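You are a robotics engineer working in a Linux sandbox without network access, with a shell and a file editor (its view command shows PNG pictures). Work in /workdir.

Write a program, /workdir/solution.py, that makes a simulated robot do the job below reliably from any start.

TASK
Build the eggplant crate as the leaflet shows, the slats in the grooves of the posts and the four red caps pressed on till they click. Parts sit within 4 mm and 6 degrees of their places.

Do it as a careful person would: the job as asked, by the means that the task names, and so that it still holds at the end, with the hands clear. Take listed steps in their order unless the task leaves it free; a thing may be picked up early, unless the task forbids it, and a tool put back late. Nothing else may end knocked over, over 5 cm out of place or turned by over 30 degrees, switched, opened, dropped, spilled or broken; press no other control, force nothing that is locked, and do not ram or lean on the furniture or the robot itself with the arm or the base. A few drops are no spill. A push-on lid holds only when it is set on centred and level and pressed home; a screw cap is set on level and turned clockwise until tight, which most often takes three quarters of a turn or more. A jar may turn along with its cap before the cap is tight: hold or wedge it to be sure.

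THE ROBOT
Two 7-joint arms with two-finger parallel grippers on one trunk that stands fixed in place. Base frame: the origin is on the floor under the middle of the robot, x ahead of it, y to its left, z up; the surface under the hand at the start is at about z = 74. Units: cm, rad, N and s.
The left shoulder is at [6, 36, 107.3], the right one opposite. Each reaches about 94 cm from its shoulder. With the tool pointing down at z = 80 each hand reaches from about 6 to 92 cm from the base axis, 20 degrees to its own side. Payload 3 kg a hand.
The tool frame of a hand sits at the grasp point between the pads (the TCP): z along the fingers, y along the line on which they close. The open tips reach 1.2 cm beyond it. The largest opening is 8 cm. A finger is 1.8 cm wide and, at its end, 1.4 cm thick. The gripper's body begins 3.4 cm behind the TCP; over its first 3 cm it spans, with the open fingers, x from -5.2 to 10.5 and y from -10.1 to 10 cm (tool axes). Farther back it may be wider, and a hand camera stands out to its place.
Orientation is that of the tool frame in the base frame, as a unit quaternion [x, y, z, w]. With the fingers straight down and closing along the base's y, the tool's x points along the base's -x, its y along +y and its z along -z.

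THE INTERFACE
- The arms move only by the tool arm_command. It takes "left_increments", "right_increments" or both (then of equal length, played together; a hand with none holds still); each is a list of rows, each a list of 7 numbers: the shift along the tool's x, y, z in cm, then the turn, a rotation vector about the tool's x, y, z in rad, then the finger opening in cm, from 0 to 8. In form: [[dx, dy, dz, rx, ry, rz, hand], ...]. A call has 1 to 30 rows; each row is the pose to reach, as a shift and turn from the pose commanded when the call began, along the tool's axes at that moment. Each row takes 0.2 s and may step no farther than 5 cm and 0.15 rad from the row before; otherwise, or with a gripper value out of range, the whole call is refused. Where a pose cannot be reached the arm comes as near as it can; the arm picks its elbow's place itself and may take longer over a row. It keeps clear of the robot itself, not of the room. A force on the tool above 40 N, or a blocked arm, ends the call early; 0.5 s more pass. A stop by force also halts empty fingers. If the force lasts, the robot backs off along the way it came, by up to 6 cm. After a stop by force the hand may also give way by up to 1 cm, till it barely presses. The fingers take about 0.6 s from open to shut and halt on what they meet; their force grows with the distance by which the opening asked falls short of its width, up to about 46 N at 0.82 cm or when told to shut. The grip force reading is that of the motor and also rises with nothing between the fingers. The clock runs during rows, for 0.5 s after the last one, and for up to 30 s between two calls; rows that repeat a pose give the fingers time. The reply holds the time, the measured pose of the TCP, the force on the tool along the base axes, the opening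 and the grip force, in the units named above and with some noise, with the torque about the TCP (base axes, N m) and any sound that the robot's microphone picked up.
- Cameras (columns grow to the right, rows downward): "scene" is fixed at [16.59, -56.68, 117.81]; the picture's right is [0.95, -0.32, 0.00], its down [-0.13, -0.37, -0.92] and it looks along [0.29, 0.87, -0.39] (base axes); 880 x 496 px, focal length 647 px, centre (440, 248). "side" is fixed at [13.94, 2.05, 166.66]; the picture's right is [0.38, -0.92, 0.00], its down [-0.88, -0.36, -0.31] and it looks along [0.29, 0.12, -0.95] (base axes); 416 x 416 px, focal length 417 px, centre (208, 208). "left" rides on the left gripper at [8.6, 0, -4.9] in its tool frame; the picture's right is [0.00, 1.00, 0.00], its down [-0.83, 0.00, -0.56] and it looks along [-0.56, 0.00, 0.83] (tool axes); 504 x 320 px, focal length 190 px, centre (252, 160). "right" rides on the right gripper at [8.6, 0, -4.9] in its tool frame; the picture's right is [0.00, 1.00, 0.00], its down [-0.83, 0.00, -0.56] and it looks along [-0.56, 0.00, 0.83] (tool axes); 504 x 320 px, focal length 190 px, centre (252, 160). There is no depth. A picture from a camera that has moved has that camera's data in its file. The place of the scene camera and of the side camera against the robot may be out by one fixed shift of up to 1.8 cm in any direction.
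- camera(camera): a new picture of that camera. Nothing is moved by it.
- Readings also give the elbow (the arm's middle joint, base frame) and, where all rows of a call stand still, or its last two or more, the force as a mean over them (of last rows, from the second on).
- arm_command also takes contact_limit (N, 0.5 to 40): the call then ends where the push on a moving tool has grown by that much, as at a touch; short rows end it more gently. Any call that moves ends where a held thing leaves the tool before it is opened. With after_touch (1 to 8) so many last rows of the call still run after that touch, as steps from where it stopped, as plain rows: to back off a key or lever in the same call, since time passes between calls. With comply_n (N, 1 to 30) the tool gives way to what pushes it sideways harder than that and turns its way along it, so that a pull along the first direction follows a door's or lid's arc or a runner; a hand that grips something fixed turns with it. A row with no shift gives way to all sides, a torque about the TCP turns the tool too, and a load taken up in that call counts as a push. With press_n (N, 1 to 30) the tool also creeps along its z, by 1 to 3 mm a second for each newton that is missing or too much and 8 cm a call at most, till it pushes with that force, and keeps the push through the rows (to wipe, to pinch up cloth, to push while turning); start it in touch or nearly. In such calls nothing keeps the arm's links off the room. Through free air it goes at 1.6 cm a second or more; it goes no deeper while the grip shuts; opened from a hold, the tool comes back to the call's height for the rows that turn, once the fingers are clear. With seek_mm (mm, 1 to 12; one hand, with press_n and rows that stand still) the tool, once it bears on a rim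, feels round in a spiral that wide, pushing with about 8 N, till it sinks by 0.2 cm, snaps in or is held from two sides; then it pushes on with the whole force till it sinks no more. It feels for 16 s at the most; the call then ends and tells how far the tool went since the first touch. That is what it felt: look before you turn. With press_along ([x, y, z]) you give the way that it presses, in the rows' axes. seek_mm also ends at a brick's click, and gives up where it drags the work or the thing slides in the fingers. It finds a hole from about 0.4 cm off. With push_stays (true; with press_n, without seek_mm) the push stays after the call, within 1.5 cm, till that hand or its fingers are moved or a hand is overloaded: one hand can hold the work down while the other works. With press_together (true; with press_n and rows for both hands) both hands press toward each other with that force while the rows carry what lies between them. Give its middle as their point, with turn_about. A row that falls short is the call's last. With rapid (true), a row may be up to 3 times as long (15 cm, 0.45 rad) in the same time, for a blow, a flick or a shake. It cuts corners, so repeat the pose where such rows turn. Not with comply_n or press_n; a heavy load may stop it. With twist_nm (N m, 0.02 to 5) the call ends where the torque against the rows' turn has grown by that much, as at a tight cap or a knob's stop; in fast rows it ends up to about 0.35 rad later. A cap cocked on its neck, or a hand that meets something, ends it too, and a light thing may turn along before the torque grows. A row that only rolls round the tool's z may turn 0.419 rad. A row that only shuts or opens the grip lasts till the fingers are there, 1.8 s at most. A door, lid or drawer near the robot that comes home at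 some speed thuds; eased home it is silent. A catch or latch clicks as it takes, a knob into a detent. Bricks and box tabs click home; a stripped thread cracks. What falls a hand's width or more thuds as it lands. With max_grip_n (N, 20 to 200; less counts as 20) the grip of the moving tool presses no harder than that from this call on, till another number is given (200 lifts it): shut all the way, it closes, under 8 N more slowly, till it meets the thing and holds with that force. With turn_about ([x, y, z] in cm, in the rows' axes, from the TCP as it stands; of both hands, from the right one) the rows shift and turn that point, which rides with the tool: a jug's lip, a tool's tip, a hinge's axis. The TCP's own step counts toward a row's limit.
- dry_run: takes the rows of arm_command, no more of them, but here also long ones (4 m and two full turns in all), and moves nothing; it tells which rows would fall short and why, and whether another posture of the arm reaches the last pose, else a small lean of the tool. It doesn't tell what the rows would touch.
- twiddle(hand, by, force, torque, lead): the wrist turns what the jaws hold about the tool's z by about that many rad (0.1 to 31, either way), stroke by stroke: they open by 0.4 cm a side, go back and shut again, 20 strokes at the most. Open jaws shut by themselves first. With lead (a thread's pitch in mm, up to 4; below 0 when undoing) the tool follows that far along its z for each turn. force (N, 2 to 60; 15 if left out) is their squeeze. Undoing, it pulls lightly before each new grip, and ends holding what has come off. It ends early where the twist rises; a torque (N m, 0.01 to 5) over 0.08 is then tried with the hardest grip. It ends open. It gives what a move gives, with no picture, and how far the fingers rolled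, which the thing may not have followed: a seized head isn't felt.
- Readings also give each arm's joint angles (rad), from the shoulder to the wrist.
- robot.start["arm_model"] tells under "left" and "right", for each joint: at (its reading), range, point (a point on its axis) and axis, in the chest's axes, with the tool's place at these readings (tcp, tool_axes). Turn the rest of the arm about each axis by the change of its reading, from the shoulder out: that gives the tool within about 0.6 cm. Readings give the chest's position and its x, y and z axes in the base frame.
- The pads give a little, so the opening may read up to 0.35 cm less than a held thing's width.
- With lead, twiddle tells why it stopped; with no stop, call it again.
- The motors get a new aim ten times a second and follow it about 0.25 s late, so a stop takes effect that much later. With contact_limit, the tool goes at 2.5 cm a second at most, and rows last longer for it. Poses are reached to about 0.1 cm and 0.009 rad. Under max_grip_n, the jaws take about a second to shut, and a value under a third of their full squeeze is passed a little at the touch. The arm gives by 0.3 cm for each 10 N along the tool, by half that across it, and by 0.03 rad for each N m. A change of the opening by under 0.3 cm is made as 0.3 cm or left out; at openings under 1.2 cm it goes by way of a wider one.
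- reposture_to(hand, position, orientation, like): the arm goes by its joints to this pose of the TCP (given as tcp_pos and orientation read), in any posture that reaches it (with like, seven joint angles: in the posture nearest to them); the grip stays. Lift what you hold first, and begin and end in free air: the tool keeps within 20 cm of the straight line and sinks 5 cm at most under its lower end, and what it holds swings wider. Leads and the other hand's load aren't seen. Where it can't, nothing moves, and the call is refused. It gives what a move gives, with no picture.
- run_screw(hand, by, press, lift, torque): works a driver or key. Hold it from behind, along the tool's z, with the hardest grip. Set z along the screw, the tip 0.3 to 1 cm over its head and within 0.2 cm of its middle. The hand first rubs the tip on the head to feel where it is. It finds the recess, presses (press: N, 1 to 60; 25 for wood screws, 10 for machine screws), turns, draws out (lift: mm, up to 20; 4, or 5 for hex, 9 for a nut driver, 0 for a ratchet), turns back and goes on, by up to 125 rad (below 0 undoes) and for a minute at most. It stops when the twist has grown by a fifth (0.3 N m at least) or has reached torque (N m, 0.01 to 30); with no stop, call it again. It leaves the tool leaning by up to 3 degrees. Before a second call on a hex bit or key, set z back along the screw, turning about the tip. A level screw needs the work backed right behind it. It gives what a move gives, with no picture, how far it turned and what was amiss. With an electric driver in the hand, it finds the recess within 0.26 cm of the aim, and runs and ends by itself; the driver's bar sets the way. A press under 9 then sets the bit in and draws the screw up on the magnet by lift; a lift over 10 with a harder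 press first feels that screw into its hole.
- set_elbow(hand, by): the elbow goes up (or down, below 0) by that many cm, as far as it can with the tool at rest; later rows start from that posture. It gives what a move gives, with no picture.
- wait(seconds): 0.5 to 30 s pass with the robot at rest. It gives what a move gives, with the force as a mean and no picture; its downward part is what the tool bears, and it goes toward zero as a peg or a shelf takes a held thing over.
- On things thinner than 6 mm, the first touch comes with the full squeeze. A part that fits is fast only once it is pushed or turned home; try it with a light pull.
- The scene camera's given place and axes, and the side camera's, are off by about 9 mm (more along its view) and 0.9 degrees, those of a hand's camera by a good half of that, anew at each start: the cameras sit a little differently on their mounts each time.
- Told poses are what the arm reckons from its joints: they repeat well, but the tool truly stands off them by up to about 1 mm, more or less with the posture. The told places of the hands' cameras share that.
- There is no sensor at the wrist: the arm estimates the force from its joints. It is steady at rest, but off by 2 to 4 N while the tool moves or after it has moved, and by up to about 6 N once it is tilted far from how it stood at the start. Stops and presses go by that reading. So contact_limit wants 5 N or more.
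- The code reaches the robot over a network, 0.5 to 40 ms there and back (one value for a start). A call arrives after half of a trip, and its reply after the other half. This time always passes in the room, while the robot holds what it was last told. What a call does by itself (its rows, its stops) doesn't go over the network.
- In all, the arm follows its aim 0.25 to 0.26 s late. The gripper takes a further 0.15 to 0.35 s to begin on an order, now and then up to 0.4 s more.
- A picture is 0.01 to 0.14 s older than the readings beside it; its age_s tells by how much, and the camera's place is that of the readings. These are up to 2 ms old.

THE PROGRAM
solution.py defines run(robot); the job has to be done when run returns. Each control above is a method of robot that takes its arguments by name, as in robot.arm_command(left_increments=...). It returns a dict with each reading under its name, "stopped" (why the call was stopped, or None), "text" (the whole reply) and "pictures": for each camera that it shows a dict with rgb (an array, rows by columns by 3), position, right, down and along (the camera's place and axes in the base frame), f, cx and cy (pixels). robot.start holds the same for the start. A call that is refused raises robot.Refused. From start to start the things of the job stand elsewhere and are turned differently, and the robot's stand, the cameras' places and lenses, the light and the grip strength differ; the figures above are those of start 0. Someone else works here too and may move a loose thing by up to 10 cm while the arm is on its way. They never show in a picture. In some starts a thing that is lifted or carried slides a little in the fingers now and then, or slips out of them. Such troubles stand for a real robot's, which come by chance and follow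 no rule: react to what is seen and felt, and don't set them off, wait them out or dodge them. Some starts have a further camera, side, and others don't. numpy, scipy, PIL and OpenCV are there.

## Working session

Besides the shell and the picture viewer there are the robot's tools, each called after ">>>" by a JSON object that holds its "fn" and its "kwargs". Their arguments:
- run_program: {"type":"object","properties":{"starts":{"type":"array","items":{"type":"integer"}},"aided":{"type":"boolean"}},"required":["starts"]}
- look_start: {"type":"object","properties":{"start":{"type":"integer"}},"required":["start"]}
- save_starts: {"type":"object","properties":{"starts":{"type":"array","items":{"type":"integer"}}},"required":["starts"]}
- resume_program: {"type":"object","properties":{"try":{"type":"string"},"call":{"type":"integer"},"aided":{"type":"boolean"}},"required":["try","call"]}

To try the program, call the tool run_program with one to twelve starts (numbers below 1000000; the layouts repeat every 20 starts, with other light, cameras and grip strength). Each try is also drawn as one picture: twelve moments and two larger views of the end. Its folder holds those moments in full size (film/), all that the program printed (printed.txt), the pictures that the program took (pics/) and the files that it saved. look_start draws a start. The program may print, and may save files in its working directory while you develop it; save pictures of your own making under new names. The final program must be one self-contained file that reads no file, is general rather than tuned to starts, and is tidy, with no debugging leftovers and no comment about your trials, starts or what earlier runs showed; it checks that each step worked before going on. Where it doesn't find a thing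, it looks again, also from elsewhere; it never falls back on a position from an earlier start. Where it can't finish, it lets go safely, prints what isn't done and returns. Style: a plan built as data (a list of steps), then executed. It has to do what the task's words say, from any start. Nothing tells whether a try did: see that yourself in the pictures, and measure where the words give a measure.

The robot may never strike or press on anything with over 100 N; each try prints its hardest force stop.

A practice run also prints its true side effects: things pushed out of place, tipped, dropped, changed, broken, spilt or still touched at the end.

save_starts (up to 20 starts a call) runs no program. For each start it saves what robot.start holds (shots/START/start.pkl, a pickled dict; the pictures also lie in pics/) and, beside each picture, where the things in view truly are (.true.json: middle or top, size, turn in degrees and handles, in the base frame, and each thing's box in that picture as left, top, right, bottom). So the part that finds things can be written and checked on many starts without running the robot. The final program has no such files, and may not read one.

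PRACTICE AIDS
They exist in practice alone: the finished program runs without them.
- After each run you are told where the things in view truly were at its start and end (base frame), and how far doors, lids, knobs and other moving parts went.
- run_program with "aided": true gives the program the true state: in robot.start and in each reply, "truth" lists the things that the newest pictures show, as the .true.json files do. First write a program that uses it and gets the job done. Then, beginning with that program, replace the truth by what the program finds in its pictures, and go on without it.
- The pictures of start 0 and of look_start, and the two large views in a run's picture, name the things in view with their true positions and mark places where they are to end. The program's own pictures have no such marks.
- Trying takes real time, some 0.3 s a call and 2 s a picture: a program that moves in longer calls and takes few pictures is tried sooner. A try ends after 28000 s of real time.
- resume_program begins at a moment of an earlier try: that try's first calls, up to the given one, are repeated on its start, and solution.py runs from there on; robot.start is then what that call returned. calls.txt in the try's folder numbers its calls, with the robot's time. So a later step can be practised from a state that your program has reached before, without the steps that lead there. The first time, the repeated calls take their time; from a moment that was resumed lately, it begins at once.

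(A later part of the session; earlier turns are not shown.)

```bash
cd /workdir && cat parts/e_arm.py
```

```text
# ------------------------------------------------------------------ room to move

def skin(pieces, spacing):
    """Points all over the surface of convex pieces."""
    points = []
    for piece in pieces:
        for a, b, c in piece[ConvexHull(piece).simplices]:
            n = int(np.linalg.norm([b - a, c - a, c - b], axis=1).max() / spacing * 1.5) + 1
            u, v = np.array([(i, j) for i in range(n + 1) for j in range(n + 1 - i)]).T / n
            points.append(a + np.outer(u, b - a) + np.outer(v, c - a))
    points = np.vstack(points)
    return np.vstack([*pieces, points[np.unique(np.round(points / spacing), axis=0, return_index=True)[1]]])


BODY_SKIN = np.vstack([skin(HAND_BODY[:4], 0.5), skin(HAND_BODY[4:], 1.2)])


@lru_cache(maxsize=None)
def hand_skin(opening):
    return np.vstack([BODY_SKIN, skin(finger_pieces(opening), 0.3)])


class Relief:
    """The heights of the table and of what stands on it, and the wall beside it."""
    CELL, ORIGIN, SIZE = 0.125, np.array([5.0, -55.0]), (880, 1080)

    def __init__(self, things, wall, level=TABLE):
        self.wall, self.widened = wall, {}
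        self.heights = np.full(self.SIZE, level, np.float32)
        for thing in things:
            for piece, planes in zip(thing.shape.pieces, thing.shape.faces):
                self.add(apply(thing.pose, piece), planes @ inv(thing.pose))

    def cells(self, points):
        return np.clip(np.round((points[:, :2] - self.ORIGIN) / self.CELL).astype(int), 0, np.subtract(self.SIZE, 1))

    def add(self, corners, planes):
        cells = self.cells(corners)
        low, high = cells.min(0), cells.max(0) + 1
        inside = np.zeros(high - low, np.uint8)
        cv2.fillConvexPoly(inside, cv2.convexHull((cells - low)[:, ::-1].astype(np.int32)), 1)
        x, y = (self.ORIGIN[k] + self.CELL * np.arange(low[k], high[k]) for k in (0, 1))
        top = np.full(inside.shape, corners[:, 2].max())
        for a, b, c, d in planes[planes[:, 2] > 0.1]:
            top = np.minimum(top, (self.CELL * (c < 0.45) - d - a * x[:, None] - b * y) / c)
        patch = self.heights[low[0]:high[0], low[1]:high[1]]
        np.maximum(patch, top * inside, out=patch, casting='unsafe')

    def rise(self, points, margin):
        """How far the points must rise to be over everything within the margin beside them; below 0 if they are."""
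        if margin not in self.widened:
            size = 2 * int(round(margin / self.CELL)) + 1
            self.widened[margin] = cv2.dilate(self.heights, cv2.getStructuringElement(cv2.MORPH_ELLIPSE, (size, size)))
        return (self.widened[margin][tuple(self.cells(points).T)] - points[:, 2]).max()

    def buries(self, thing):
        """Whether something lies on top of the thing."""
        own = cv2.erode(Relief([thing], self.wall).heights, np.ones((3, 3)))
        return ((own > TABLE) & (self.heights > own + 0.3)).sum() > 30

    def free_spots(self, radius, edge, count=3):
        """Places on the table with this much room, far from all that is tall, where the left hand works with ease."""
        low, tall = (distance_transform_edt(self.heights[::4, ::4] < TABLE + z) * 4 * self.CELL for z in (0.1, 4))
        grid = self.ORIGIN + 4 * self.CELL * np.moveaxis(np.indices(low.shape), 0, -1)
        to_wall = self.wall[2] - grid @ self.wall[:2]
        room = np.minimum.reduce([low, to_wall, WORK_WIDTH - to_wall, grid[..., 0] - edge])
        merit = np.minimum(room - radius, 3) + np.minimum(np.minimum(tall, to_wall), 13)
        merit -= 0.5 * np.maximum(abs(np.linalg.norm(grid - (6, 36), axis=2) - 52) - 14, 0) + 100 * (room < radius)
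        for _ in range(count):
            spot = grid[np.unravel_index(merit.argmax(), merit.shape)]
            if merit.max() > -10:
                yield spot
            merit[np.linalg.norm(grid - spot, axis=2) < 6] = -100

    def wall_gap(self, points):
        return (self.wall[2] - points[:, :2] @ self.wall[:2]).min()


# ------------------------------------------------------------------ the arms

class Trouble(Exception):
    """A step did not go as planned."""


def tool_pose(x, y, z, yaw=0.0, pitch=0.0, roll=0.0):
    """Fingers down; at yaw 0 they close along y, with the camera toward the robot. Pitch raises the camera's side."""
    return frame(Rotation.from_euler('ZYX', (yaw, pitch, roll), degrees=True).as_matrix() @ DOWN, (x, y, z))


def raised(T, by):
    return shift(z=by) @ T


def coordinates(T):
    """A tool's position, its turn about the upright, and its lean as a level rotation vector."""
    axis = np.cross(-UP, T[:3, 2])
    lean = unit(axis) * np.arctan2(np.linalg.norm(axis), -T[2, 2])
    return np.r_[T[:3, 3], yaw_of(Rotation.from_rotvec(-lean).as_matrix() @ T[:3, :3] @ DOWN), np.degrees(lean[:2])]


def pose_at(c):
    return frame(Rotation.from_rotvec((*c[4:], 0), degrees=True).as_matrix(), c[:3]) @ tool_pose(0, 0, 0, c[3])


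def spaced(stops, step):
    """Coordinates on straight lines through the stops, no more than step and 8 degrees apart."""
    moves = np.diff(stops, axis=0)
    rows = np.maximum(np.linalg.norm(moves[:, :3], axis=1) / step, (abs(moves[:, 3]) + np.linalg.norm(moves[:, 4:], axis=1)) / 8)
    rows = np.r_[0, np.cumsum(rows + 1e-6)]
    marks = np.linspace(0, rows[-1], int(rows[-1]) + 2)
    return np.array([np.interp(marks, rows, column) for column in np.transpose(stops)]).T


def line(start, goal, step=4.0):
    a, b = coordinates(start), coordinates(goal)
    b[3] = a[3] + wrap(b[3] - a[3])
    return [pose_at(c) for c in spaced([a, b], step)[1:]]


def arch(heights):
    """The lowest arch over a row of heights."""
    k = np.arange(len(heights))
    corners = sorted(i for i in ConvexHull(np.c_[[*k, 0, k[-1]], [*heights, 0, 0]]).vertices if i < len(k))
    return np.interp(k, corners, np.take(heights, corners))


class Chain:
    """An arm's joints, to foresee how they will follow the tool."""

    def __init__(self, start, side, wall):
        model, chest = start['arm_model'][side], frame(np.transpose(start['chest axes']), start['chest position'])
        self.zero, (self.low, self.high) = np.array(model['at']), np.transpose(model['range'])
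        self.points, self.axes = apply(chest, model['point']), unit(model['axis'] @ chest[:3, :3].T)
        self.tool, self.wall = chest @ frame(np.transpose(model['tool_axes']), model['tcp']), wall

    def stand(self, joints):
        """The tool's pose, the elbow's place, and how the tool shifts (m) and turns with each joint."""
        T, points, axes = np.eye(4), [], []
        for R, point, axis in zip(Rotation.from_rotvec(self.axes * (joints - self.zero)[:, None]).as_matrix(), self.points, self.axes):
            points.append(apply(T, point))
            axes.append(T[:3, :3] @ axis)
            T = T @ frame(R, point - R @ point)
        T = T @ self.tool
        return T, points[3], np.c_[np.cross(axes, T[:3, 3] - points) / 100, axes].T

    def reach(self, joints, goal):
        """The nearest joint angles that bring the tool to the goal."""
        for _ in range(2):
            T, _, slopes = self.stand(joints)
            miss = np.r_[(goal - T)[:3, 3] / 100, untwist(goal @ inv(T))[3:]]
            joints = joints + slopes.T @ np.linalg.solve(slopes @ slopes.T + 1e-5 * np.eye(6), miss)
        return joints

    def postures(self, joints, poses):
        """The joint angles at each of the poses in turn."""
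        return itertools.islice(itertools.accumulate(poses, self.reach, initial=joints), 1, None)

    def wall_room(self, joints):
        """1 or more with the elbow well clear of the wall, 0 near it."""
        return (self.wall[2] - self.stand(joints)[1][:2] @ self.wall[:2] - 12.2) / 3

    def clear_of_wall(self, joints, poses):
        """The first of the poses, as far as they keep the elbow off the wall."""
        least = min(self.wall_room(joints) - 0.05, -0.15)
        return poses[:sum(1 for _ in itertools.takewhile(lambda now: self.wall_room(now) > least, self.postures(joints, poses)))]

    def elbow_room(self, joints):
        """1 or more with the elbow well clear of the wall and the trunk, 0 near either."""
        elbow = self.stand(joints)[1]
        return min(self.wall_room(joints), (abs(elbow[1]) + max(elbow[0], 0) - 18) / 5)

    def comfort(self, joints):
        """1 or more in an easy posture, 0 near a joint's end, with the wrist straight, or without room for the elbow."""
        return min((np.minimum(joints - self.low, self.high - joints).min() - 0.04) / 0.2, (joints[3] - 0.55) / 0.2,
                   (abs(joints[5]) - 0.08) / 0.2, self.elbow_room(joints))

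    def least_comfort(self, joints, poses):
        """The least comfort on the way through the poses, not counting the way out of an awkward start."""
        start, least = self.comfort(joints), 1.0
        for T, now in zip(poses, map(self.comfort, self.postures(joints, poses))):
            start = max(start, min(now, 1.0))
            least = min(least, now if now < start - 0.1 or T is poses[-1] else 1.0)
            if least < 0:
                break
        return least

    def swings(self, joints):
        """Ways to swing the elbow with the tool at rest, as lists of postures, the shortest first."""
        yield []
        (tool, start, slopes), least, ways = self.stand(joints), min(self.elbow_room(joints), 0.2), []
        for way in np.outer(SIGNS, np.linalg.svd(slopes)[2][-1]):
            now, mark, postures = joints, start, []
            for _ in range(26):
                now = self.reach(now + 0.15 * way, tool)
                _, elbow, slopes = self.stand(now)
                free = np.linalg.svd(slopes)[2][-1]
                way = free * np.sign(free @ way)
                if (np.clip(now, self.low, self.high) != now).any() or self.elbow_room(now) < least or len(postures) > 7:
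                    break
                if np.linalg.norm(elbow - mark) > 3.5:
                    mark, postures = elbow, postures + [now]
                    ways += [postures] * (len(postures) in (1, 2, 4, 6, 8))
        yield from sorted(ways, key=len)


Route = namedtuple('Route', 'lift swing poses')


class Arm:
    UPPER_ARM, FOREARM, WRIST_DROP, WRIST_OFFSET = 32.66, 39.28, 20.7, 8.8

    def __init__(self, robot, side, wall):
        self.robot, self.side, self.sign = robot, side, 1 if side == 'left' else -1
        self.chain, self.lens = Chain(robot.start, side, wall), Lens()
        self.load, self.hold, self.other = None, np.eye(4), None
        self.read(robot.start)
        self.aim, self.opening, self.heard, self.trail = self.pose, min(self.width, 8.0), '', []

    def read(self, reply):
        self.reply, self.width = reply, reply[self.side + '_grip_width']
        self.elbow, self.joints = np.array(reply[self.side + '_elbow']), np.array(reply[self.side + '_joint angles'])
        self.pose = frame(Rotation.from_quat(reply[self.side + '_orientation']).as_matrix(), reply[self.side + '_tcp_pos'])
        self.carry()
        if self.load and ('left the tool' in reply['text'] or self.width < 0.3):
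            lost, self.load, self.aim = self.load, None, self.pose
            raise Trouble(f'the {lost.kind} slipped out of the fingers')

    def carry(self):
        if self.load:
            self.load.pose = self.pose @ self.hold

    @property
    def hand(self):
        return Thing('hand', self.pose, hand_shape(round(self.width, 1)))

    @property
    def downward(self):
        return (-self.aim[2, :3]).tolist()

    def look(self):
        view = View(self.robot.camera(camera=self.side)['pictures'][self.side], self.lens, self.width, self.other.hand)
        self.pose = view.tool
        self.carry()
        return view

    def ease(self, T):
        """A quick guess at how well the arm gets to this pose with its elbow up: 1 with ease, 0 at its limit."""
        z = T[:3, 2]
        hub = T[:3, 3] - self.WRIST_DROP * z - self.chain.points[0]
        forearm = hub * (1, 1, 0)
        for _ in range(3):
            outward = unit(forearm - (forearm @ z) * z)
            wrist = hub - self.WRIST_OFFSET * outward
            reach, way = np.linalg.norm(wrist), unit(wrist)
            dip = np.arccos(np.clip((reach ** 2 + self.FOREARM ** 2 - self.UPPER_ARM ** 2) / (2 * reach * self.FOREARM), -1, 1)) + 0.21
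            forearm = way * np.cos(dip) - unit(UP - way[2] * way) * np.sin(dip)
        low, high = self.chain.low[6], self.chain.high[6]
        roll = self.sign * np.arctan2(-outward @ T[:3, 1], -outward @ T[:3, 0])
        spare = (high - low) / 2 - abs((roll - (low + high) / 2 + np.pi) % (2 * np.pi) - np.pi)
        return min((reach - 22.0) / 4, (70.5 - reach) / 4, (np.arccos(forearm @ z) - 0.2) / 0.3, (spare - 0.2) / 0.5, 1.0)

    def rows(self, poses):
        return {self.side + '_increments': [[*map(float, untwist(inv(self.aim) @ T)), float(self.opening)] for T in poses]}

    def allows(self, poses):
        """Whether the robot itself sees nothing against these poses."""
        return 'every row is in reach' in self.robot.dry_run(**self.rows(poses[::-1 - len(poses) // 30][::-1]))['text']

    def move(self, poses, opening=None, **options):
        """Goes through the poses. False if the arm stopped short."""
        self.opening, self.heard = self.opening if opening is None else opening, ''
        poses = list(poses) + [poses[-1]] * 2
        while poses:
            count = 28 if len(poses) > 30 else 30
            wanted, poses = poses[:count], poses[count:]
            batch = self.chain.clear_of_wall(self.joints, wanted) or [self.aim]
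            self.read(self.robot.arm_command(**self.rows(batch), **options))
            self.trail += [self.aim] + batch[:np.argmin([sum(apart(T, self.pose)) for T in batch])]
            self.heard += ' '.join(text for text in self.reply['text'].splitlines() if text.startswith('heard'))
            distance, angle = apart(batch[-1], self.pose)
            short = self.reply['stopped'] or 'out of reach' in self.reply['text'] or len(batch) < len(wanted)
            self.aim = self.pose if short or (not poses and (distance > 0.3 or angle > 1.0)) else batch[-1]
            if short:
                return False
        return True

    def go(self, goal, step=4.0, **options):
        return self.move(line(self.aim, goal, step), **options)

    def retrace(self):
        """Goes back, with open fingers, to where its trail began, unless it holds something."""
        if self.load:
            return
        stops = [self.aim] + self.trail[::-1]
        poses = [T for a, b in zip(stops, stops[1:]) if sum(apart(a, b)) > 0.01 for T in line(a, b, 4.5)]
        arrived = not poses or self.move(poses, 8)
        self.trail = [] if arrived else stops[:np.argmin([sum(apart(T, self.pose)) for T in stops]):-1]
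        if not arrived:
            raise Trouble(f'the {self.side} hand stopped on its way back')

    def swing(self, tool, postures):
        """Swings the elbow through the postures, as far as the robot will, with the tool at rest."""
        position, orientation = tool[:3, 3].tolist(), Rotation.from_matrix(tool[:3, :3]).as_quat().tolist()
        with suppress(self.robot.Refused):
            for joints in postures:
                self.read(self.robot.reposture_to(hand=self.side, position=position, orientation=orientation, like=joints.tolist()))
                self.aim = self.pose
                if self.reply['stopped']:
                    raise Trouble(f'the {self.side} elbow stopped on its way')

    def unwind(self):
        """Swings the upper arm upright, and takes the twist out of it."""
        erect = min(([self.joints, *swing][-1] for swing in self.chain.swings(self.joints)), key=lambda joints: abs(joints[1]))
        *_, usual = self.chain.postures(np.r_[erect[0] + erect[2], 0, 0, erect[3:]], [self.aim] * 4)
        self.swing(self.aim, [usual] if erect is self.joints else [erect, usual])

    def true_to(self, goal):
        """The pose to ask for so that the tool, lagging as it does now, ends at the goal."""
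        return goal @ inv(self.pose) @ self.aim

    def grip(self, opening):
        self.move([self.aim] * 3, opening)

    def outline(self, opening):
        """Points on the hand and on its load, which may slide down a little, in the tool frame."""
        if self.load:
            load = apply(self.hold, self.load.shape.points)
            return np.vstack([hand_skin(round(self.width, 1)), load, load + (0, 0, 0.9)])
        return hand_skin(round(max(opening, self.width), 1))

    def gap_to_other(self, poses, opening):
        """How near this hand comes to the other hand, or to its forearm, at these poses."""
        other, points = self.other, self.outline(opening)[::7]
        points = np.vstack([apply(T, points) for T in poses])
        hand = cKDTree(apply(other.pose, other.outline(other.width)[::3])).query(points, distance_upper_bound=6)[0]
        forearm = cKDTree(np.linspace(apply(other.pose, (0, 0, -self.WRIST_DROP)), other.elbow, 20)).query(points)[0]
        return min(hand.min(), forearm.min() - 9)

    def paths(self, goal, ways):
        """Coordinates from here to the goal by each of the ways (lists of x, y), turning early or late and either way round."""
        a, b = coordinates(self.aim), coordinates(goal)
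        angle = wrap(b[3] - a[3])
        for stops, (begin, end), by in itertools.product(ways, ((0, 1), (0.3, 1), (0, 0.6), (0.45, 0.55)), (angle, angle - 360 * np.sign(angle))):
            if self.chain.low[6] - 1.5 < self.joints[6] + self.sign * np.radians(by) < self.chain.high[6] + 1.5:
                corners = np.array([a[:2], *stops, b[:2]])
                along = np.r_[0, np.cumsum(np.linalg.norm(np.diff(corners, axis=0), axis=1) + 1e-3)]
                marks = np.union1d(along / along[-1], (begin, end))
                places = [np.interp(marks * along[-1], along, column) for column in corners.T] + [a[2] + marks * (b[2] - a[2])]
                turns = a[3:] + np.outer(ramp(marks, begin, end), np.r_[by, b[4:] - a[4:]])
                yield spaced(np.c_[np.transpose(places), turns], 1.5)

    def route(self, goal, relief, opening, may_swing=True, ways=(), onward=0.0, berth=None):
        """A route to the goal, just over everything, from which the arm can go onward down; berth: room to leave the other hand."""
        points, step = self.outline(opening), 2.0 if self.load else 3.5
        gap = min(1.0, *(relief.wall_gap(apply(T, points)) - 0.1 for T in (self.aim, goal)))
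        best = (0.0, None)
        for path in self.paths(goal, [*ways, [], [(48, 20 * self.sign)]]):
            outlines = [apply(pose_at(c), points) for c in path]
            if min(relief.wall_gap(outline) for outline in outlines) < gap:
                continue
            path[:, 2] = arch([c[2] + max(relief.rise(outline, 1.5) + 1.5, 0) for c, outline in zip(path, outlines)])
            top, *poses = (pose_at(c) for c in spaced(path, step))
            lift = line(self.aim, top, step) + [top]
            poses += [poses[-1]] + line(poses[-1], goal, step)
            if berth and self.gap_to_other([raised(T, height) for T in poses for height in (0, 5)], opening) < berth:
                break
            if len(self.chain.clear_of_wall(self.joints, lift)) < len(lift):
                lift, poses = [self.aim], lift + poses
            *_, joints = self.chain.postures(self.joints, lift)
            for swing in self.chain.swings(joints) if may_swing else [[]]:
                comfort = self.chain.least_comfort([joints, *swing][-1], poses + line(goal, raised(goal, -onward)))
                if comfort > best[0] and (swing or self.allows(lift + poses)):
                    best = comfort + 0.15, Route(lift, swing, poses)
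                if best[0] > 0.75:
                    break
            if best[0] > 0.4:
                break
        return best[1]

    def follow(self, poses, opening):
        """Goes through the poses, and a little way back if it is stopped."""
        if not self.move(poses, opening):
            self.go(poses[max(np.argmin([sum(apart(T, self.pose)) for T in poses]) - 3, 0)], 2.0)
            raise Trouble(f'the {self.side} hand stopped on its way')

    def get_to(self, goal, relief, opening=None, **wishes):
        """Goes to the goal if there is a route. After a swing of the elbow it plans anew from the posture that it truly has."""
        opening = self.opening if opening is None else opening
        route = self.route(goal, relief, opening, **wishes)
        for _ in range(2):
            if route and route.swing:
                self.follow(route.lift, opening)
                self.swing(route.lift[-1], route.swing)
                route = self.route(goal, relief, opening, False, **wishes) or self.route(goal, relief, opening, **wishes)
        if route is None or route.swing:
            return False
        self.follow(route.lift + route.poses, opening)
        return True

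    def travel(self, goal, relief, opening=None, **wishes):
        """Goes to the goal. If it finds no way, or the upper arm is twisted, it first unwinds that at a pose in the open."""
        if (self.load or abs(self.joints[2]) < 1.3) and self.get_to(goal, relief, opening, **wishes):
            return
        clearing = tool_pose(53, 18 * self.sign, 104, -45 * self.sign, 10)
        if self.get_to(clearing, relief, opening) or (not self.load and abs(self.joints[1]) < 0.2):
            self.unwind()
        if not self.get_to(goal, relief, opening, **wishes):
            raise Trouble(f'the {self.side} hand has no free way')
```

```bash
cd /workdir && cat parts/f_plan.py
```

```text
# ------------------------------------------------------------------ grips

def tightness(relief, points):
    """0 with room all round the points, more as it gets tight, infinite without room."""
    gap = relief.wall_gap(points)
    for cost, margin in ((0, 0.875), (1, 0.5), (3, 0.25)):
        if gap > margin and relief.rise(points, margin) < -0.2:
            return cost
    return np.inf


def strain(arm, pose, *heights):
    """What speaks against the arm's going to the pose and to these heights over it."""
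    lean = 180 - lean_of(pose)
    ease = min(arm.ease(raised(pose, height)) for height in (0, *heights)) if lean < 92 else 0
    return 3 * (1 - ease) + 0.08 * max(lean - 35, 0) if ease > 0.1 else np.inf


class Grip:
    """A way to take a thing. tool: the tool's pose in its frame; nudge: how the shutting fingers turn it first.

    A grip that isn't firm leaves the thing at some angle in the fingers. A shallow one needs the tips right down on what it lies on."""

    def __init__(self, tool, nudge, width, opening, cost, firm=True, shallow=False):
        self.tool, self.approach, self.width, self.opening = tool, nudge @ tool, width, round(opening, 1)
        self.cost, self.firm, self.shallow = cost, firm, shallow


def grips_from_above(width, opening, top, bite, along=(0,), across=(0,), yaws=(0, 180), pitches=range(-30, 31, 5), nudges=()):
    """Grips whose tips go as far as bite under the top. A nudge is (axis, degrees, extra opening)."""
    grips = []
    for x, y, yaw, pitch, (axis, angle, extra) in itertools.product(along, across, yaws, pitches, [('x', 0, 0), *nudges]):
        tips = 1.2 * np.cos(np.radians(pitch)) + 0.9 * abs(np.sin(np.radians(pitch)))
        cost = 0.25 * np.hypot(x, y) + 0.04 * abs(pitch - 5) + 4 * extra
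        grips.append(Grip(tool_pose(x, y, top - bite + tips, yaw, pitch), turn(axis, angle), width, opening + extra, cost))
    return sorted(grips, key=lambda grip: grip.cost)


def rack_grips(length, count):
    """Grips on the teeth between a rack's slots."""
    across = [y + aside for y in rack_slots(count - 1) for aside in (0, -0.5, 0.5)]
    return grips_from_above(1.0, 3.0, 2.07, 1.0, (0.8 - length / 2, length / 2 - 0.8), across, (90, 270), range(-20, 21, 10))


LEANS = [('x', 5, 0.3), ('x', -5, 0.3)]

# The grips for things that stand as they should.
GRIPS = {
    'post': grips_from_above(2.4, 4.0, POST_HEIGHT, 2.6, yaws=QUARTERS),
    'long slat': grips_from_above(0.7, 1.9, SLAT_HEIGHT - 0.5, 1.8, (0, -2, 2, -4, 4, -6, 6), nudges=LEANS),
    'short slat': grips_from_above(0.7, 1.9, SLAT_HEIGHT - 0.5, 1.8, (0, -1, 1, -2, 2, -2.5, 2.5, -3, 3), nudges=LEANS),
    'divider': grips_from_above(0.7, 2.4, DIVIDER_HEIGHT, 2.0, (0, -2, 2)),
    'cap': grips_from_above(3.1, 4.6, CAP_HEIGHT, 1.3, yaws=QUARTERS, pitches=range(-30, 46, 5), nudges=[('z', 8, 0.3), ('z', -8, 0.3)]),
    'long rack': rack_grips(LONG, 4),
    'short rack': rack_grips(SHORT, 5),
}


class Pinch:
    """Two opposite faces of a part, round a point between them. The fingers set them square if they are off by less than give."""

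    def __init__(self, kind, axis, width, point, give=-1):
        self.axis, self.width, self.point, self.give = np.eye(3)[axis], width, np.array(point, float), give
        grid = np.mgrid[-2.45:2.5:0.1, -2.45:2.5:0.1].reshape(2, -1).T @ np.delete(np.eye(3), axis, 0) + point
        self.faces = [face[SHAPES[kind].depth(face) > 0] for face in (grid + side * (width / 2 - 0.1) * self.axis for side in SIGNS)]

    def area(self, tool):
        """How much of the faces, in square cm, the pads of a tool at this pose would cover."""
        seen = [apply(inv(tool), face) for face in self.faces]
        return 0.01 * min(((abs(face[:, 0]) < 0.9) & (abs(face[:, 2] - 0.3) < 0.9)).sum() for face in seen)


def slat_pinches(kind, length):
    places = np.linspace(1.1 - length / 2, length / 2 - 1.1, int(length / 1.6))
    return [Pinch(kind, 1, 0.7, (x, 0, SLAT_HEIGHT / 2), 22) for x in places] + \
           [Pinch(kind, 2, 3.4 if abs(x) < length / 2 - 2.4 else SLAT_HEIGHT, (x, 0, SLAT_HEIGHT / 2)) for x in places]


PINCHES = {
    'post': [Pinch('post', axis, 2.4, (0, 0, z), 9) for axis in (0, 1) for z in (1.0, 3.0, 5.0, 7.0, 8.6)],
    'long slat': slat_pinches('long slat', LONG),
    'short slat': slat_pinches('short slat', SHORT),
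    'divider': [Pinch('divider', 1, 0.7, (x, 0, z), 22) for x in (-4.4, -2, 0, 2, 4.4) for z in (1.2, 4.1, 7.0)],
    'cap': [Pinch('cap', axis, 3.1, (0, 0, z), 9) for axis in (0, 1) for z in (0.2, 0.8, 1.45)] + [Pinch('cap', 2, CAP_HEIGHT, (0, 0, 0.78))],
}


def loose_grips(part, relief):
    """The grips that there is room for on a part that lies any way up. The relief includes the part."""
    grips, skews = [], (0, -8, 8, -25, 25, 45) if part.kind == 'cap' else (0, -8, 8)
    for pinch, side in itertools.product(PINCHES[part.kind], SIGNS):
        point, axis = apply(part.pose, pinch.point), part.pose[:3, :3] @ pinch.axis * side
        slope, yaw = np.degrees(np.arcsin(axis[2].clip(-1, 1))), np.degrees(np.arctan2(-axis[0], axis[1]))
        rolls = {round(slope - np.clip(slope, -less, less)) for less in (0, 8, 20, 50)}
        for roll, skew, pitch in itertools.product([roll for roll in rolls if abs(roll) < 35], skews, range(-60, 61, 10)):
            axes = turn('z', yaw + skew) @ turn('x', roll) @ turn('y', pitch) @ frame(DOWN)
            off = np.degrees(np.arccos(min(axes[:3, 1] @ axis, 1)))
            way = unit(UP - axes[2, 1] * axes[:3, 1])
            for extra in (1.3, 2.2, 3.2)[:1 + int(off > 5) + int(off > 15)] if off < 52 else ():
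                opening = round(pinch.width + extra, 1)
                rise = max(relief.rise(apply(shift(*point) @ axes, hand_skin(opening)), 0.25) + 0.22, 0)
                approach = inv(part.pose) @ shift(*(point + way * rise / way[2])) @ axes
                area = pinch.area(approach) if rise < 3.5 else 0
                if area > 0.25:
                    firm, middle = off <= pinch.give and area > 0.8, shift(*pinch.point)
                    nudge = middle @ twist(np.r_[0, 0, 0, np.cross(pinch.axis * side, approach[:3, 1]) * firm]) @ inv(middle)
                    cost = 0.2 * np.linalg.norm(point - part.middle) + 0.03 * abs(pitch) + 0.08 * (off + abs(roll)) + 3 * max(1.8 - area, 0)
                    grips.append(Grip(inv(nudge) @ approach, nudge, pinch.width, opening, cost, firm, rise > 0 and area < 1.2))
                    break
    return sorted(grips, key=lambda grip: grip.cost)


def lying(part):
    """The part as it would lie flat on the bare table."""
    axes = part.pose[:3, {'post': [0, 1], 'cap': [0, 1, 2]}.get(part.kind, [1])].T
    axis = max([*axes, *-axes], key=lambda axis: axis[2])
    pose = twist(np.r_[part.middle, unit(np.cross(axis, UP)) * np.arccos(min(axis[2], 1))]) @ shift(*-part.middle) @ part.pose
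    return Thing(part.kind, shift(z=TABLE - apply(pose, part.shape.corners)[:, 2].min()) @ pose)


def heading(part):
    """The way that a part's length runs over the table, in degrees."""
    x, y, _ = part.pose[:3, np.ptp(part.shape.corners, axis=0).argmax()]
    return np.degrees(np.arctan2(y, x))


def touches(part, alone):
    """Tool poses that set the fingertips on top of a part, the best first. alone: the part's own relief."""
    long_way = np.eye(3)[np.ptp(part.shape.corners, axis=0).argmax()] * (part.shape.radius - 2.6)
    for pitch, along, yaw in itertools.product((0, 20, -20, 40), (0, -0.8, 0.8), range(0, 360, 30)):
        spot = apply(part.pose, part.shape.middle + along * long_way) * (1, 1, 0)
        yield tool_pose(*spot[:2], alone.rise(spot[None], 1.5), heading(part) + yaw, pitch) @ shift(0.9 * np.sign(pitch), 0, -1.2)


def shortest_way(yaw, passable, arrived, step=1.5, most=24):
    """The fewest level shifts, on a grid turned by yaw, that lead over passable ones to one that has arrived."""
    axes, ways, queue = step * turn('z', yaw)[:2, :2], {(0, 0): []}, [(0, 0)]
    for cell in queue:
        if len(ways[cell]) > 1 and arrived(*axes @ cell):
            return ways[cell]
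        for move in sorted(itertools.product((-1, 0, 1), repeat=2), key=lambda move: np.hypot(*move)):
            near = cell[0] + move[0], cell[1] + move[1]
            if near not in ways and len(ways[cell]) < most:
                ways[near] = ways[cell] + [shift(*axes @ near)]
                queue += [near] * bool(passable(*axes @ near))
    return None


# ------------------------------------------------------------------ places for parts

class Seat:
    """The place of a part on a base: the floor, a rack or, with None, the table. entry: how far over it the part first meets that."""

    def __init__(self, name, kind, pose, entry, base='floor', posts=(), may_fall=0.0, turns=None, cost=0.0):
        self.name, self.kind, self.pose, self.entry, self.base = name, kind, pose, entry, base
        self.posts, self.may_fall, self.turns, self.cost = posts, may_fall, turns or ALIKE[kind], cost

    def ways_in(self, pose, tool):
        """Ways for the tool, from just over the seat at this pose till the part is caught in it; tool: its pose at the very end.

        A slat goes between the posts one end first, and leans on that post while the other end follows."""
        if len(self.posts) < 2:
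            return [[raised(tool, self.entry + 0.25), raised(tool, max(self.entry - 0.6, 0))]]
        tilt = np.degrees(0.9 / np.ptp(SHAPES[self.kind].corners[:, 0]))
        stops = (-0.2, 0.75, tilt), (-0.2, 0, tilt), (0.2, 0, tilt), (0.2, -0.9, tilt), (0, -1.4, 0)
        return [[pose @ shift(end * x, 0, self.entry + z) @ turn('y', end * angle) @ inv(pose) @ tool for x, z, angle in stops] for end in SIGNS]

    def release(self, relief, tool, opening):
        """What speaks against letting go with the tool at this pose, and how much higher it must stay for want of room."""
        best = (np.inf, self.may_fall)
        for height in np.arange(0, self.may_fall + 0.01, 0.4):
            if 2 * height < best[0]:
                cost = tightness(relief, apply(raised(tool, height), hand_skin(round(opening, 1)))) + 2 * height
                best = (cost, height) if cost < best[0] else best
        return best


VICE = frame(np.array([(0, 0, 1), (1, 0, 0), (0, 1, 0)]).T, (47, 2, 99))


class Vice(Seat):
    """The right hand, held level and rolled by some degrees, as a place for a slat: it takes the slat's end, to turn it on edge."""

    def __init__(self, kind, roll):
        self.tool, corners = VICE @ turn('z', roll), SHAPES[kind].corners
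        pose = self.tool @ turn('y', -90) @ shift(corners[:, 0].max() - 1.0, 0, -corners[:, 2].max() / 2)
        super().__init__('right hand', kind, pose, 0, None, cost=3)
        self.hand = cKDTree(apply(self.tool, hand_skin(2.6)))

    def release(self, relief, tool, opening):
        gap = self.hand.query(apply(tool, hand_skin(round(opening, 1))[::3]), distance_upper_bound=3)[0].min()
        return (max(3 - gap, 0) + 0.06 * (180 - lean_of(tool)) if gap > 0.9 else np.inf), 0.0


def rack_seats(kind):
    entry, turns = (TENON, turns_of(kind, range(0, 360, 30))) if kind == 'post' else (1.3, None)
    return [Seat('rack', kind, place, entry, rack, turns=turns, cost=2)
            for rack, held in RACKS.items() if kind in dict(held) for _, place in held]


def table_seats(kind, spot):
    """Ways to lay a part down at a spot on the table, the more costly the farther it then is from standing as it should."""
    shape, seats = SHAPES[kind], []
    lies = {'post': [(90, 15)], 'cap': [(0, 0), (90, 10), (180, 25)]}.get(kind, [(0, 10), (90, 25)])
    for (tilt, cost), yaw in itertools.product(lies, range(0, 360, 30)):
        pose = turn('z', yaw) @ turn('y' if kind in ('post', 'cap') else 'x', tilt) @ shift(*-shape.middle)
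        pose = shift(*spot, TABLE - apply(pose, shape.corners)[:, 2].min()) @ pose
        seats.append(Seat('table', kind, pose, 0.5, None, may_fall=0.8, turns=turns_of(kind, QUARTERS) if kind == 'post' else None, cost=cost))
    return seats


def post_seat(a, b):
    yaw = {(-1, -1): 0, (1, -1): 90, (1, 1): 180, (-1, 1): -90}[a, b]
    return Seat(('post', a, b), 'post', upright(a * CORNER[0], b * CORNER[1], DECK, yaw), TENON)


def slat_seat(length, side, ring):
    kind, z = length + ' slat', ring * SLAT_HEIGHT
    pose = upright(0, side * CORNER[1], DECK + z) if length == 'long' else upright(side * CORNER[0], 0, DECK + z, 90)
    posts = [('post', end, side) if length == 'long' else ('post', side, end) for end in SIGNS]
    return Seat((kind, side, ring), kind, pose, POST_HEIGHT - z, posts=posts, may_fall=4.0 if ring == 0 else 0.0)


def cap_seat(a, b):
    pose = shift(a * CORNER[0], b * CORNER[1], DECK + POST_HEIGHT - CAP_DEPTH)
    return Seat(('cap', a, b), 'cap', pose, CAP_DEPTH, posts=[('post', a, b)])


# ------------------------------------------------------------------ the plan

CORNERS = list(itertools.product(SIGNS, SIGNS))

PLAN = [
    ('survey',),
    *(('fit_part', post_seat(*corner)) for corner in CORNERS),
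    *(('fit_part', slat_seat(length, side, ring)) for ring in (0, 1) for length in ('long', 'short') for side in SIGNS),
    ('fit_part', Seat(('divider',), 'divider', upright(0, 0, DECK, 90), POST_HEIGHT)),
    ('restore_racks',),
    *(('fit_part', cap_seat(*corner)) for corner in CORNERS),
    ('restore_racks',),
    ('clear_hands',),
]

SEATS = [step[1] for step in PLAN if step[0] == 'fit_part']
MAX_MISHAPS = 8                         # in a row, without a further part set in
```

```bash
cd /workdir && sed -n 1,400p parts/g_job.py
```

```text
# ------------------------------------------------------------------ knowing what is where

IN_RACK = (0.2, 0.2, 0.03, 0.02, 0.02, 0.05)
IN_SOCKET = (0.06, 0.06, 0.01, 0.005, 0.005, 0.04)
AS_GRIPPED = (0.5, 0.05, 0.5, 0.005, 0.012, 0.01)
IN_HAND = (0.5, 0.05, 0.5, 0.005, 0.1, 0.01)
IN_HAND_ROUGHLY = (0.5, 0.2, 0.5, 0.2, 0.1, 0.1)
ON_TABLE = (1.0, 1.0, 0.02, 0.005, 0.005, 0.2)
LOOSE = (0.5, 0.5, 0.5, 0.15, 0.15, 0.15)
FREE = (0.3, 0.3, 0.3, 0.05, 0.05, 0.05)
STILL = (0.1, 0.1, 0.1, 0.01, 0.01, 0.01)

PARKED = tool_pose(42, -42, 106, 50, -10)
HIGH_UP = [tool_pose(44, 18, 110, 0, 20), tool_pose(60, 18, 110, 0, 15)]
HOVER = 2.2                             # a load is measured this far over where it first meets its seat
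ALL_ROUND = ((0, 10), (65, 20), (-60, 5), (-120, 10), (-180, 25))


class Scene:
    """The two arms, and what they have seen."""

    def __init__(self, robot):
        self.wall = np.array([0, 1.0, 52.0])        # its normal, and how far it is from the origin
        self.left, self.right = Arm(robot, 'left', self.wall), Arm(robot, 'right', self.wall)
        self.left.other, self.right.other = self.right, self.left
        self.fixtures = {}          # floor, racks and leaflet by kind
        self.parts = []
        self.base = {}              # part -> the floor or rack that it stands in
        self.homes = {}             # slat rack -> where it stood at first
        self.seated = {}            # seat's name -> part
        self.edge = 45.0            # the x at which the table begins
        self.asides = itertools.cycle((0, -1, 1))       # a look that is repeated is taken from elsewhere
        self.level = TABLE          # the height that the hands keep above, higher while parts may lie anywhere
        self.surveyed = False

    def things(self, without=()):
        return [thing for thing in [*self.fixtures.values(), *self.parts] if thing not in without]

    def relief(self, *without):
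        vice = [self.right.hand] if self.right.load else []
        return Relief(self.things((*without, self.left.load)) + vice, self.wall, self.level)

    def with_contents(self, thing):
        return [thing] + [part for part in self.parts if self.base.get(part) is thing]

    def missing(self):
        return [kind for kind, (count, _) in KIT.items() for _ in range(count - sum(part.kind == kind for part in self.parts))]

    def in_crate(self, part):
        return (abs(apply(inv(self.fixtures['floor'].pose) @ part.pose, part.shape.points)[:, :2]) < (10.7, 7.4)).all(1).any()

    def on_table(self, points):
        """Whether something with these points lies safely on the free part of the table."""
        return points[:, 0].mean() > self.edge + 3 and 0 < (self.wall[2] - points[:, :2] @ self.wall[:2]).min() < WORK_WIDTH

    def astray(self, part):
        """Whether a part is anywhere but in a rack, in its seat or, if it is a cap, upright beside the crate."""
        return part not in self.base and (part.kind != 'cap' or lean_of(part.pose) > 10 or self.in_crate(part))

    def seat_pose(self, seat):
        """Where the seat is now: slats and caps go by the posts as these truly stand."""
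        pose = self.fixtures[seat.base].pose @ seat.pose if seat.base else seat.pose
        posts = [self.seated[name].pose for name in seat.posts if name in self.seated]
        if len(posts) == 1 and seat.kind == 'cap':
            return posts[0] @ shift(z=POST_HEIGHT - CAP_DEPTH)
        if len(posts) == 2:
            a, b = (apply(inv(pose) @ post, (0, 0, POST_HEIGHT)) for post in posts)
            return pose @ upright(*(a + b)[:2] / 2, 0, np.degrees(np.arctan((b - a)[1] / (b - a)[0])))
        return pose

    def sits_in(self, part, seat):
        middle = shift(*part.shape.middle)
        gaps = [apart(self.seat_pose(seat) @ twirl @ middle, part.pose @ middle) for twirl in seat.turns]
        return part.kind == seat.kind and any(distance < 0.35 and angle < 5.5 for distance, angle in gaps)

    # ---- looking

    def view_of(self, arm, point, distance, yaw, pitch):
        """A picture of the point from about this far and this way round, or None if the hand can't get there."""
        relief, axes = self.relief(), tool_pose(0, 0, 0, yaw, pitch)
        goal = shift(*(point - apply(axes @ MOUNT, (0, 0, distance)))) @ axes
        hand, inward = arm.outline(8), unit(np.array([50, 20 * arm.sign]) - goal[:2, 3])
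        for way in range(0, 15, 2):
            pose = shift(*way * inward) @ goal
            pose = raised(pose, max(relief.rise(apply(pose, hand), 2.5) + 2.5, 0))
            if arm.ease(pose) > 0.2 and relief.wall_gap(apply(pose, hand)) > 2.5 and arm.get_to(pose, relief, 8):
                return arm.look()
        return None

    def views_of(self, arm, point, distance, angles=ALL_ROUND, aside=0):
        return [view for view in [self.view_of(arm, point, distance, yaw + 20 * aside, pitch) for yaw, pitch in angles] if view]

    def watch(self):
        """Brings the right hand's camera to where it sees the left hand's load from the side."""
        arm, relief, load = self.right, self.relief(), self.left.load
        options = []
        for yaw, distance in itertools.product(range(0, 111, 10), (22, 25, 28, 31, 35)):
            axes = tool_pose(0, 0, 0, yaw, -35)
            pose = shift(*(load.middle - 1.5 * UP - apply(axes @ MOUNT, (0, 0, distance)))) @ axes
            options.append((distance / (abs(axes[:3, 0] @ self.left.pose[:3, 1]) + 0.3) + 0.05 * abs(yaw - 70), pose))
        with suppress(Trouble):
            for _, pose in sorted(options, key=lambda option: option[0]) if not arm.load else ():
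                roomy = arm.ease(pose) > 0.2 and relief.rise(apply(pose, arm.outline(8)), 1.5) < -2
                if roomy and arm.gap_to_other([raised(pose, z) for z in (0, 5, 10)], 8) > 3 and arm.get_to(pose, relief, 8, berth=2.5):
                    return

    def best_of(self, views, things, poses, play, reaches=(3, 2), far=0, pivot=None):
        """Fits things as one body, starting with the first at each of the poses; keeps the fit that the views bear out best."""
        pivot = shift(*things[0].shape.middle * (play in (LOOSE, FREE, STILL))) if pivot is None else pivot
        group, tried = Group(things, play, things[0].pose @ pivot), []
        for pose in poses:
            group.move_to(pose @ pivot)
            group.origin = group.pivot
            fit(views, [group], self.things(), reaches, far=far)
            share, length = support(views, things, self.things(), creases=True)
            share *= play != LOOSE or things[0].kind not in KIT or self.lies_free(things[0])
            tried.append(((share - 0.6) * length if share > 0.6 else share - 1, share, group.pivot))
        _, share, pose = max(tried, key=lambda result: result[0])
        group.move_to(pose)
        return share

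    def refine(self, views, part):
        """Measures a part in its rack; a post may face any of four ways."""
        turns = QUARTERS if part.kind == 'post' else (0,)
        return self.best_of(views, [part], [part.pose @ turn('z', angle) for angle in turns], IN_RACK)

    def locate(self, views, fixture):
        """Measures the floor or a rack with what stands in it, and tries round about if it isn't where it was thought to be."""
        things, pose = self.with_contents(fixture), fixture.pose
        share = self.best_of(views, things, [pose], STANDING, (4, 4, 3, 2), 8)
        for enough, steps in ((0.68, (0, -1.5, 1.5)), (0.45, range(-9, 10, 3))):
            if share < enough:
                poses = [shift(x, y) @ pose @ turn('z', yaw) for x in steps for y in steps for yaw in (0, -8, 8)]
                share = self.best_of(views, things, [fixture.pose] + poses, STANDING, (4, 3, 2), 12)

    def track(self, views, fixture):
        things = self.with_contents(fixture)
        fit(views, [Group(things, STANDING)], self.things(), (4, 3, 2), far=8)
        if support(views, things, self.things())[0] < 0.5:
            self.locate(views, fixture)
        if support(views, things, self.things())[0] < 0.5:
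            raise Trouble(f'the {fixture.kind} is not where it was')

    def stands_flat(self, fixture):
        """Whether a look shows that the floor or a rack still stands on the table."""
        things, before = self.with_contents(fixture), fixture.pose
        share = self.best_of([self.left.look()], things, [before], LOOSE, (6, 4, 3, 2), 10)
        risen = apply(fixture.pose, fixture.shape.corners)[:, 2].max() - apply(before, fixture.shape.corners)[:, 2].max()
        Group(things, RIGID).move_to(before)
        return share > 0.55 and risen < 0.8

    def side_view(self, fixture):
        """A picture from the right hand, with its camera's place set by the fixture."""
        view = self.right.look()
        view.lens = copy.copy(view.lens)
        fit([view], [Group(self.with_contents(fixture), RIGID)], self.things(), (4, 3, 2), view.lens, 6)
        return view

    def measure_load(self, own, side, firm):
        """Measures how the load sits in the fingers, from the hand's own view and from the side."""
        arm = self.left
        part, pivot, play = arm.load, inv(arm.hold), IN_HAND if firm else IN_HAND_ROUGHLY
        if self.best_of([own, side], [part], [part.pose], AS_GRIPPED if firm else play, (3, 2), 0, pivot) < 0.8:
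            slides = [turn(axis, angle) for axis in ('y' if firm else 'xy') for angle in (0, *range(-51, 52, 6))]
            slides += [shift(x, 0, z) for x in (-0.6, 0, 0.6) for z in (-0.6, 0, 0.6)]
            first = part.pose
            self.best_of([own, side], [part], [own.tool @ slide @ arm.hold for slide in slides], play, (4, 3, 2), 8, pivot)
            self.best_of([own, side], [part], [first, part.pose], AS_GRIPPED if firm else play, (3, 2), 0, pivot)
        arm.hold = inv(own.tool) @ part.pose

    # ---- the first look round

    def survey(self):
        if self.surveyed:
            return
        self.right.go(PARKED)
        self.right.trail, self.parts, self.base, views, aside = [], [], {}, [], next(self.asides)
        for pose in HIGH_UP:
            self.left.go(shift(y=7 * aside) @ pose, opening=8)
            views.append(self.left.look())
        self.find_fixtures(views)
        floor = self.fixtures['floor']
        views += self.views_of(self.left, floor.pose[:3, 3], 22, ((0, 0), (70, 25), (-90, 0), (-180, 25), (-135, 0), (-45, 30)))
        for kind in RACKS:
            views += self.views_of(self.left, self.fixtures[kind].pose[:3, 3], 24, [(-20, 15)])
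        if calibrate(views, [Group([floor], STANDING)], self.things()) < 0.7:
            raise Trouble('the floor cannot be made out')
        for kind in RACKS:
            self.locate(views, self.fixtures[kind])
        fit(views, [Group([self.fixtures['leaflet']], (2, 2, 0.05, 0.001, 0.02, 0.1))], self.things(), (8, 6, 4, 3))
        for part in self.parts:
            self.refine(views, part)
        overhead = Overhead(views)
        self.wall[:], self.edge = overhead.wall(self.fixtures['long rack'].pose[1, 3] + 5), overhead.near_edge()
        self.homes = {self.fixtures[kind]: self.fixtures[kind].pose for kind in ('long rack', 'short rack')}
        self.find_caps(views)
        self.calibrate_right()
        self.surveyed = True

    def calibrate_right(self):
        rack = self.fixtures['short rack']
        self.left.travel(tool_pose(42, 34, 104), self.relief())
        views = self.views_of(self.right, rack.pose[:3, 3], 24, ((0, 0), (130, 20), (70, -20)))
        groups = [Group(self.with_contents(self.fixtures[kind]), RIGID) for kind in ('short rack', 'floor')]
        calibrate(views, groups, self.things())
        self.right.retrace()

    def find_fixtures(self, views):
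        overhead = Overhead(views)
        free = np.ones(overhead.grid.shape[:2], bool)
        for kind, look in LOOKS.items():
            allowed = free
            if kind == 'leaflet':
                way = overhead.grid - self.fixtures['floor'].pose[:2, 3]
                allowed = (way[..., 0] > 5) & (way[..., 0] < 35) & (abs(way[..., 1]) < 25)
            _, pose = overhead.search(look, allowed, 1)[0]
            self.fixtures[kind] = Thing(kind, pose)
            free = free & (np.linalg.norm(overhead.grid - pose[:2, 3], axis=2) > 10)
            for held, place in RACKS.get(kind, []):
                self.parts.append(Thing(held, pose @ place))
                self.base[self.parts[-1]] = self.fixtures[kind]
        self.wall[:] = overhead.wall(self.fixtures['long rack'].pose[1, 3] + 5)

    def find_caps(self, views):
        """Finds the caps that stand on the table or on the plate of the posts' rack by their colour."""
        leaflet = self.fixtures['leaflet']
        for view in views:
            _, _, stats, centres = cv2.connectedComponentsWithStats((colours(view)['red'] > 0.5).astype(np.uint8))
            for area, centre in zip(stats[1:, cv2.CC_STAT_AREA], centres[1:]):
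                spot = view.on_level(centre, TABLE + 1.2)
                size = area * (apply(inv(view.pose), spot)[2] / view.focal) ** 2
                caps = [part for part in self.parts if part.kind == 'cap']
                if not 4 < size < 30 or view.covered(spot[None], [leaflet])[0] or any(np.linalg.norm(cap.middle - spot) < 2.6 for cap in caps):
                    continue
                cap = Thing('cap', np.eye(4))
                if self.best_of(views, [cap], [upright(*spot[:2], TABLE + 0.1, yaw) for yaw in (0, 30, 60)], LOOSE, (8, 6, 4, 3, 2)) > 0.55:
                    self.settle(views, cap)
                    self.parts.append(cap)

    def settle(self, views, cap):
        """Sets a cap that stands nearly upright level on what is under it, unless the views speak against that."""
        if lean_of(cap.pose) < 12:
            leaning, share = cap.pose, support(views, [cap], self.things(), creases=True)[0]
            under = self.relief(cap).rise(np.array([[*cap.pose[:2, 3], 0]]), 0)
            if self.best_of(views, [cap], [upright(*cap.pose[:2, 3], under, yaw_of(cap.pose))], STANDING) < share - 0.06:
                cap.pose = leaning

    # ---- looking again after a mishap

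    def take_stock(self):
        """Checks that all is still where it was, and finds again what isn't."""
        arm, spot, aside = self.left, np.r_[self.left.pose[:2, 3], TABLE + 2], next(self.asides) if self.missing() else 0
        arm.go(raised(arm.aim, np.clip(104 - arm.aim[2, 3], 0, 6)), 1.5)
        self.right.retrace()
        self.level = TABLE + 14
        views = self.views_of(arm, spot, 26)
        for pose in HIGH_UP[:0 if self.right.load else 2]:
            arm.travel(pose, self.relief(), 8)
            views.append(arm.look())
        self.drop_absent(views)
        for fixture in [None, *(self.fixtures[kind] for kind in ('floor', *RACKS))]:
            if self.missing():
                more = self.views_of(arm, fixture.middle, 28, aside=aside) if fixture else []
                self.search(more + views[-2:] if more else views)
        self.level = TABLE
        for part in [part for part in self.parts if part not in self.base and part is not self.right.load]:
            if self.astray(part):
                self.inspect(part)

    def drop_absent(self, views):
        """Measures floor and racks anew, and forgets the parts that aren't where they were."""
        for kind in ('floor', *RACKS):
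            self.locate(views, self.fixtures[kind])
        for part in [part for part in self.parts if part is not self.right.load]:
            before, middle = part.pose, shift(*part.shape.middle)
            leans = (0, -10, 10) if self.base.get(part) in self.homes else (0,)
            share = self.best_of(views, [part], [before @ turn('x', lean) for lean in leans], FREE)
            distance, angle = apart(before @ middle, part.pose @ middle)
            part.pose = before
            if share < 0.62 or distance > 0.35 or angle > 6:
                self.forget(part)

    def note_seated(self, views, part, seat):
        self.base[part], in_crate = self.fixtures[seat.base], seat in SEATS
        if in_crate:
            self.seated[seat.name] = part
        pose = self.seat_pose(seat)
        if part.kind == 'post' and not in_crate:
            pose = upright(*pose[:3, 3], yaw_of(part.pose))
        self.best_of(views, [part], [pose], IN_SOCKET if in_crate else IN_RACK)

    def note_loose(self, part):
        self.base.pop(part, None)
        self.seated = {name: other for name, other in self.seated.items() if other is not part}

    def forget(self, part):
        self.parts.remove(part)
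        self.note_loose(part)

    def search(self, views):
        """Searches the views for the missing parts; if there are several, each once more with the others in their places."""
        wanted = [Thing(kind, np.eye(4)) for kind in self.missing()]
        for part in wanted * min(len(wanted), 2):
            poses = [part.pose] if part in self.parts else []
            self.parts = [other for other in self.parts if other is not part]
            poses += self.vacancies(part) + poses_along(edge_cloud(views, self.things(), KIT[part.kind][1]), part.kind, self.things())
            if poses and self.best_of(views, [part], poses, LOOSE, (4, 3, 2, 2)) > 0.55 and self.orient(views, part) > 0.68:
                self.parts.append(part)
                if part.kind == 'cap':
                    self.settle(views, part)

    def vacancies(self, part, within=np.inf):
        """The poses of the empty seats in the crate that the part could be in, as far as they are this near to it."""
        seats = [seat for seat in SEATS if seat.kind == part.kind and seat.name not in self.seated and set(seat.posts) <= set(self.seated)]
        return [pose for pose in map(self.seat_pose, seats) if np.linalg.norm(apply(pose, part.shape.middle) - part.middle) < within
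                and overlap(part.shape, pose, self.things([part])) < 0.4]

    def orient(self, views, part):
        return self.best_of(views, [part], [part.pose @ twirl for twirl in MISTAKABLE[part.kind]], LOOSE, (3, 3, 2))

    def lies_free(self, part):
        return overlap(part.shape, part.pose, self.things([part])) < 0.4

    def inspect(self, part):
        """Measures a stray part from near by; it may turn out to have fallen into a seat."""
        views = self.views_of(self.left, part.middle, 19)
        self.best_of(views, [part], [part.pose] + self.vacancies(part, 2), LOOSE, (4, 3, 2), 6)
        if self.orient(views, part) < 0.62:
            self.forget(part)
            return
        for seat in SEATS + rack_seats(part.kind):
            if part.kind != 'cap' and seat.name not in self.seated and self.sits_in(part, seat):
                self.note_seated(views, part, seat)


# ------------------------------------------------------------------ the job

Choice = namedtuple('Choice', 'cost part grip seat twirl', defaults=(np.inf, None, None, None, None))


class Job(Scene):
    def __init__(self, robot):
        super().__init__(robot)
        self.misses = []            # tool poses at which taking or setting has failed of late
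        self.firm = True            # whether the left hand's load sits square in the fingers

    # ---- choosing

    def failed_before(self, tool):
        return sum(8 * np.exp(-distance / 3 - angle / 15) for distance, angle in (apart(tool, T) for T in self.misses))

    def destination(self, part, grip, seats, relief, limit=np.inf):
        """The best of the seats for a part that is held in this way."""
        best, yaw, corners = Choice(limit), coordinates(part.pose @ grip.tool)[3], hand_shape(round(grip.width + 1.2, 1)).corners
        for seat in [seat for seat in seats if seat.cost < limit and (grip.firm or not seat.base)]:
            pose = self.seat_pose(seat)
            for twirl in seat.turns:
                put = pose @ twirl @ grip.tool
                possible = seat.cost < best.cost and (corners @ put[2, :3]).min() + put[2, 3] + seat.may_fall > TABLE + 0.2
                cost = seat.cost + strain(self.left, put, seat.entry + HOVER) + self.failed_before(put) if possible else np.inf
                if cost < best.cost:
                    cost += abs(wrap(coordinates(put)[3] - yaw)) / 180 + seat.release(relief, put, grip.width + 1.2)[0]
                if cost < best.cost:
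                    best = Choice(cost, part, grip, seat, twirl)
        return best

    def choose(self, parts, seats, any_grip=False):
        """The best way to take one of the parts and bring it to one of the seats."""
        best = Choice()
        for part in parts:
            relief = self.relief(part)
            burden = 10 * relief.buries(part)
            for grip in loose_grips(part, self.relief()) if any_grip else GRIPS[part.kind]:
                if burden + grip.cost >= best.cost:
                    break
                take = part.pose @ grip.approach
                cost = burden + grip.cost + tightness(relief, apply(take, hand_skin(grip.opening)))
                if cost < best.cost and part.shape.depth(apply(grip.tool, BODY_SKIN)).max() < -0.4:
                    cost += strain(self.left, take, 7, 14) + self.failed_before(take)
                    choice = self.destination(part, grip, seats, relief, best.cost - cost) if cost < best.cost else Choice()
                    if choice.part:
                        best = choice._replace(cost=cost + choice.cost)
        return best

    def spare_seats(self, part):
        """Where a part can be put for the time being."""
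        relief, seats = self.relief(part), []
        for seat in rack_seats(part.kind):
            points = apply(self.seat_pose(seat), part.shape.points)
            if self.relief(part, self.fixtures[seat.base]).rise(points, 0.5) < 0 and not (part in self.base and self.sits_in(part, seat)):
                seats.append(seat)
        if part.kind in ('long slat', 'short slat', 'divider') and not self.right.load:
            seats += [Vice(part.kind, roll) for roll in (-90, -60, -120, -30)]
        for spot in relief.free_spots(part.shape.radius + 0.5, self.edge):
            for seat in table_seats(part.kind, spot):
                if part.kind == 'post':
                    again = seat.pose @ tool_pose(0, 0, 8.0, 0, -45)
                    seat.cost += min(tightness(relief, apply(raised(again, 0.6), hand_skin(3.7))) + strain(self.left, again), 12)
```

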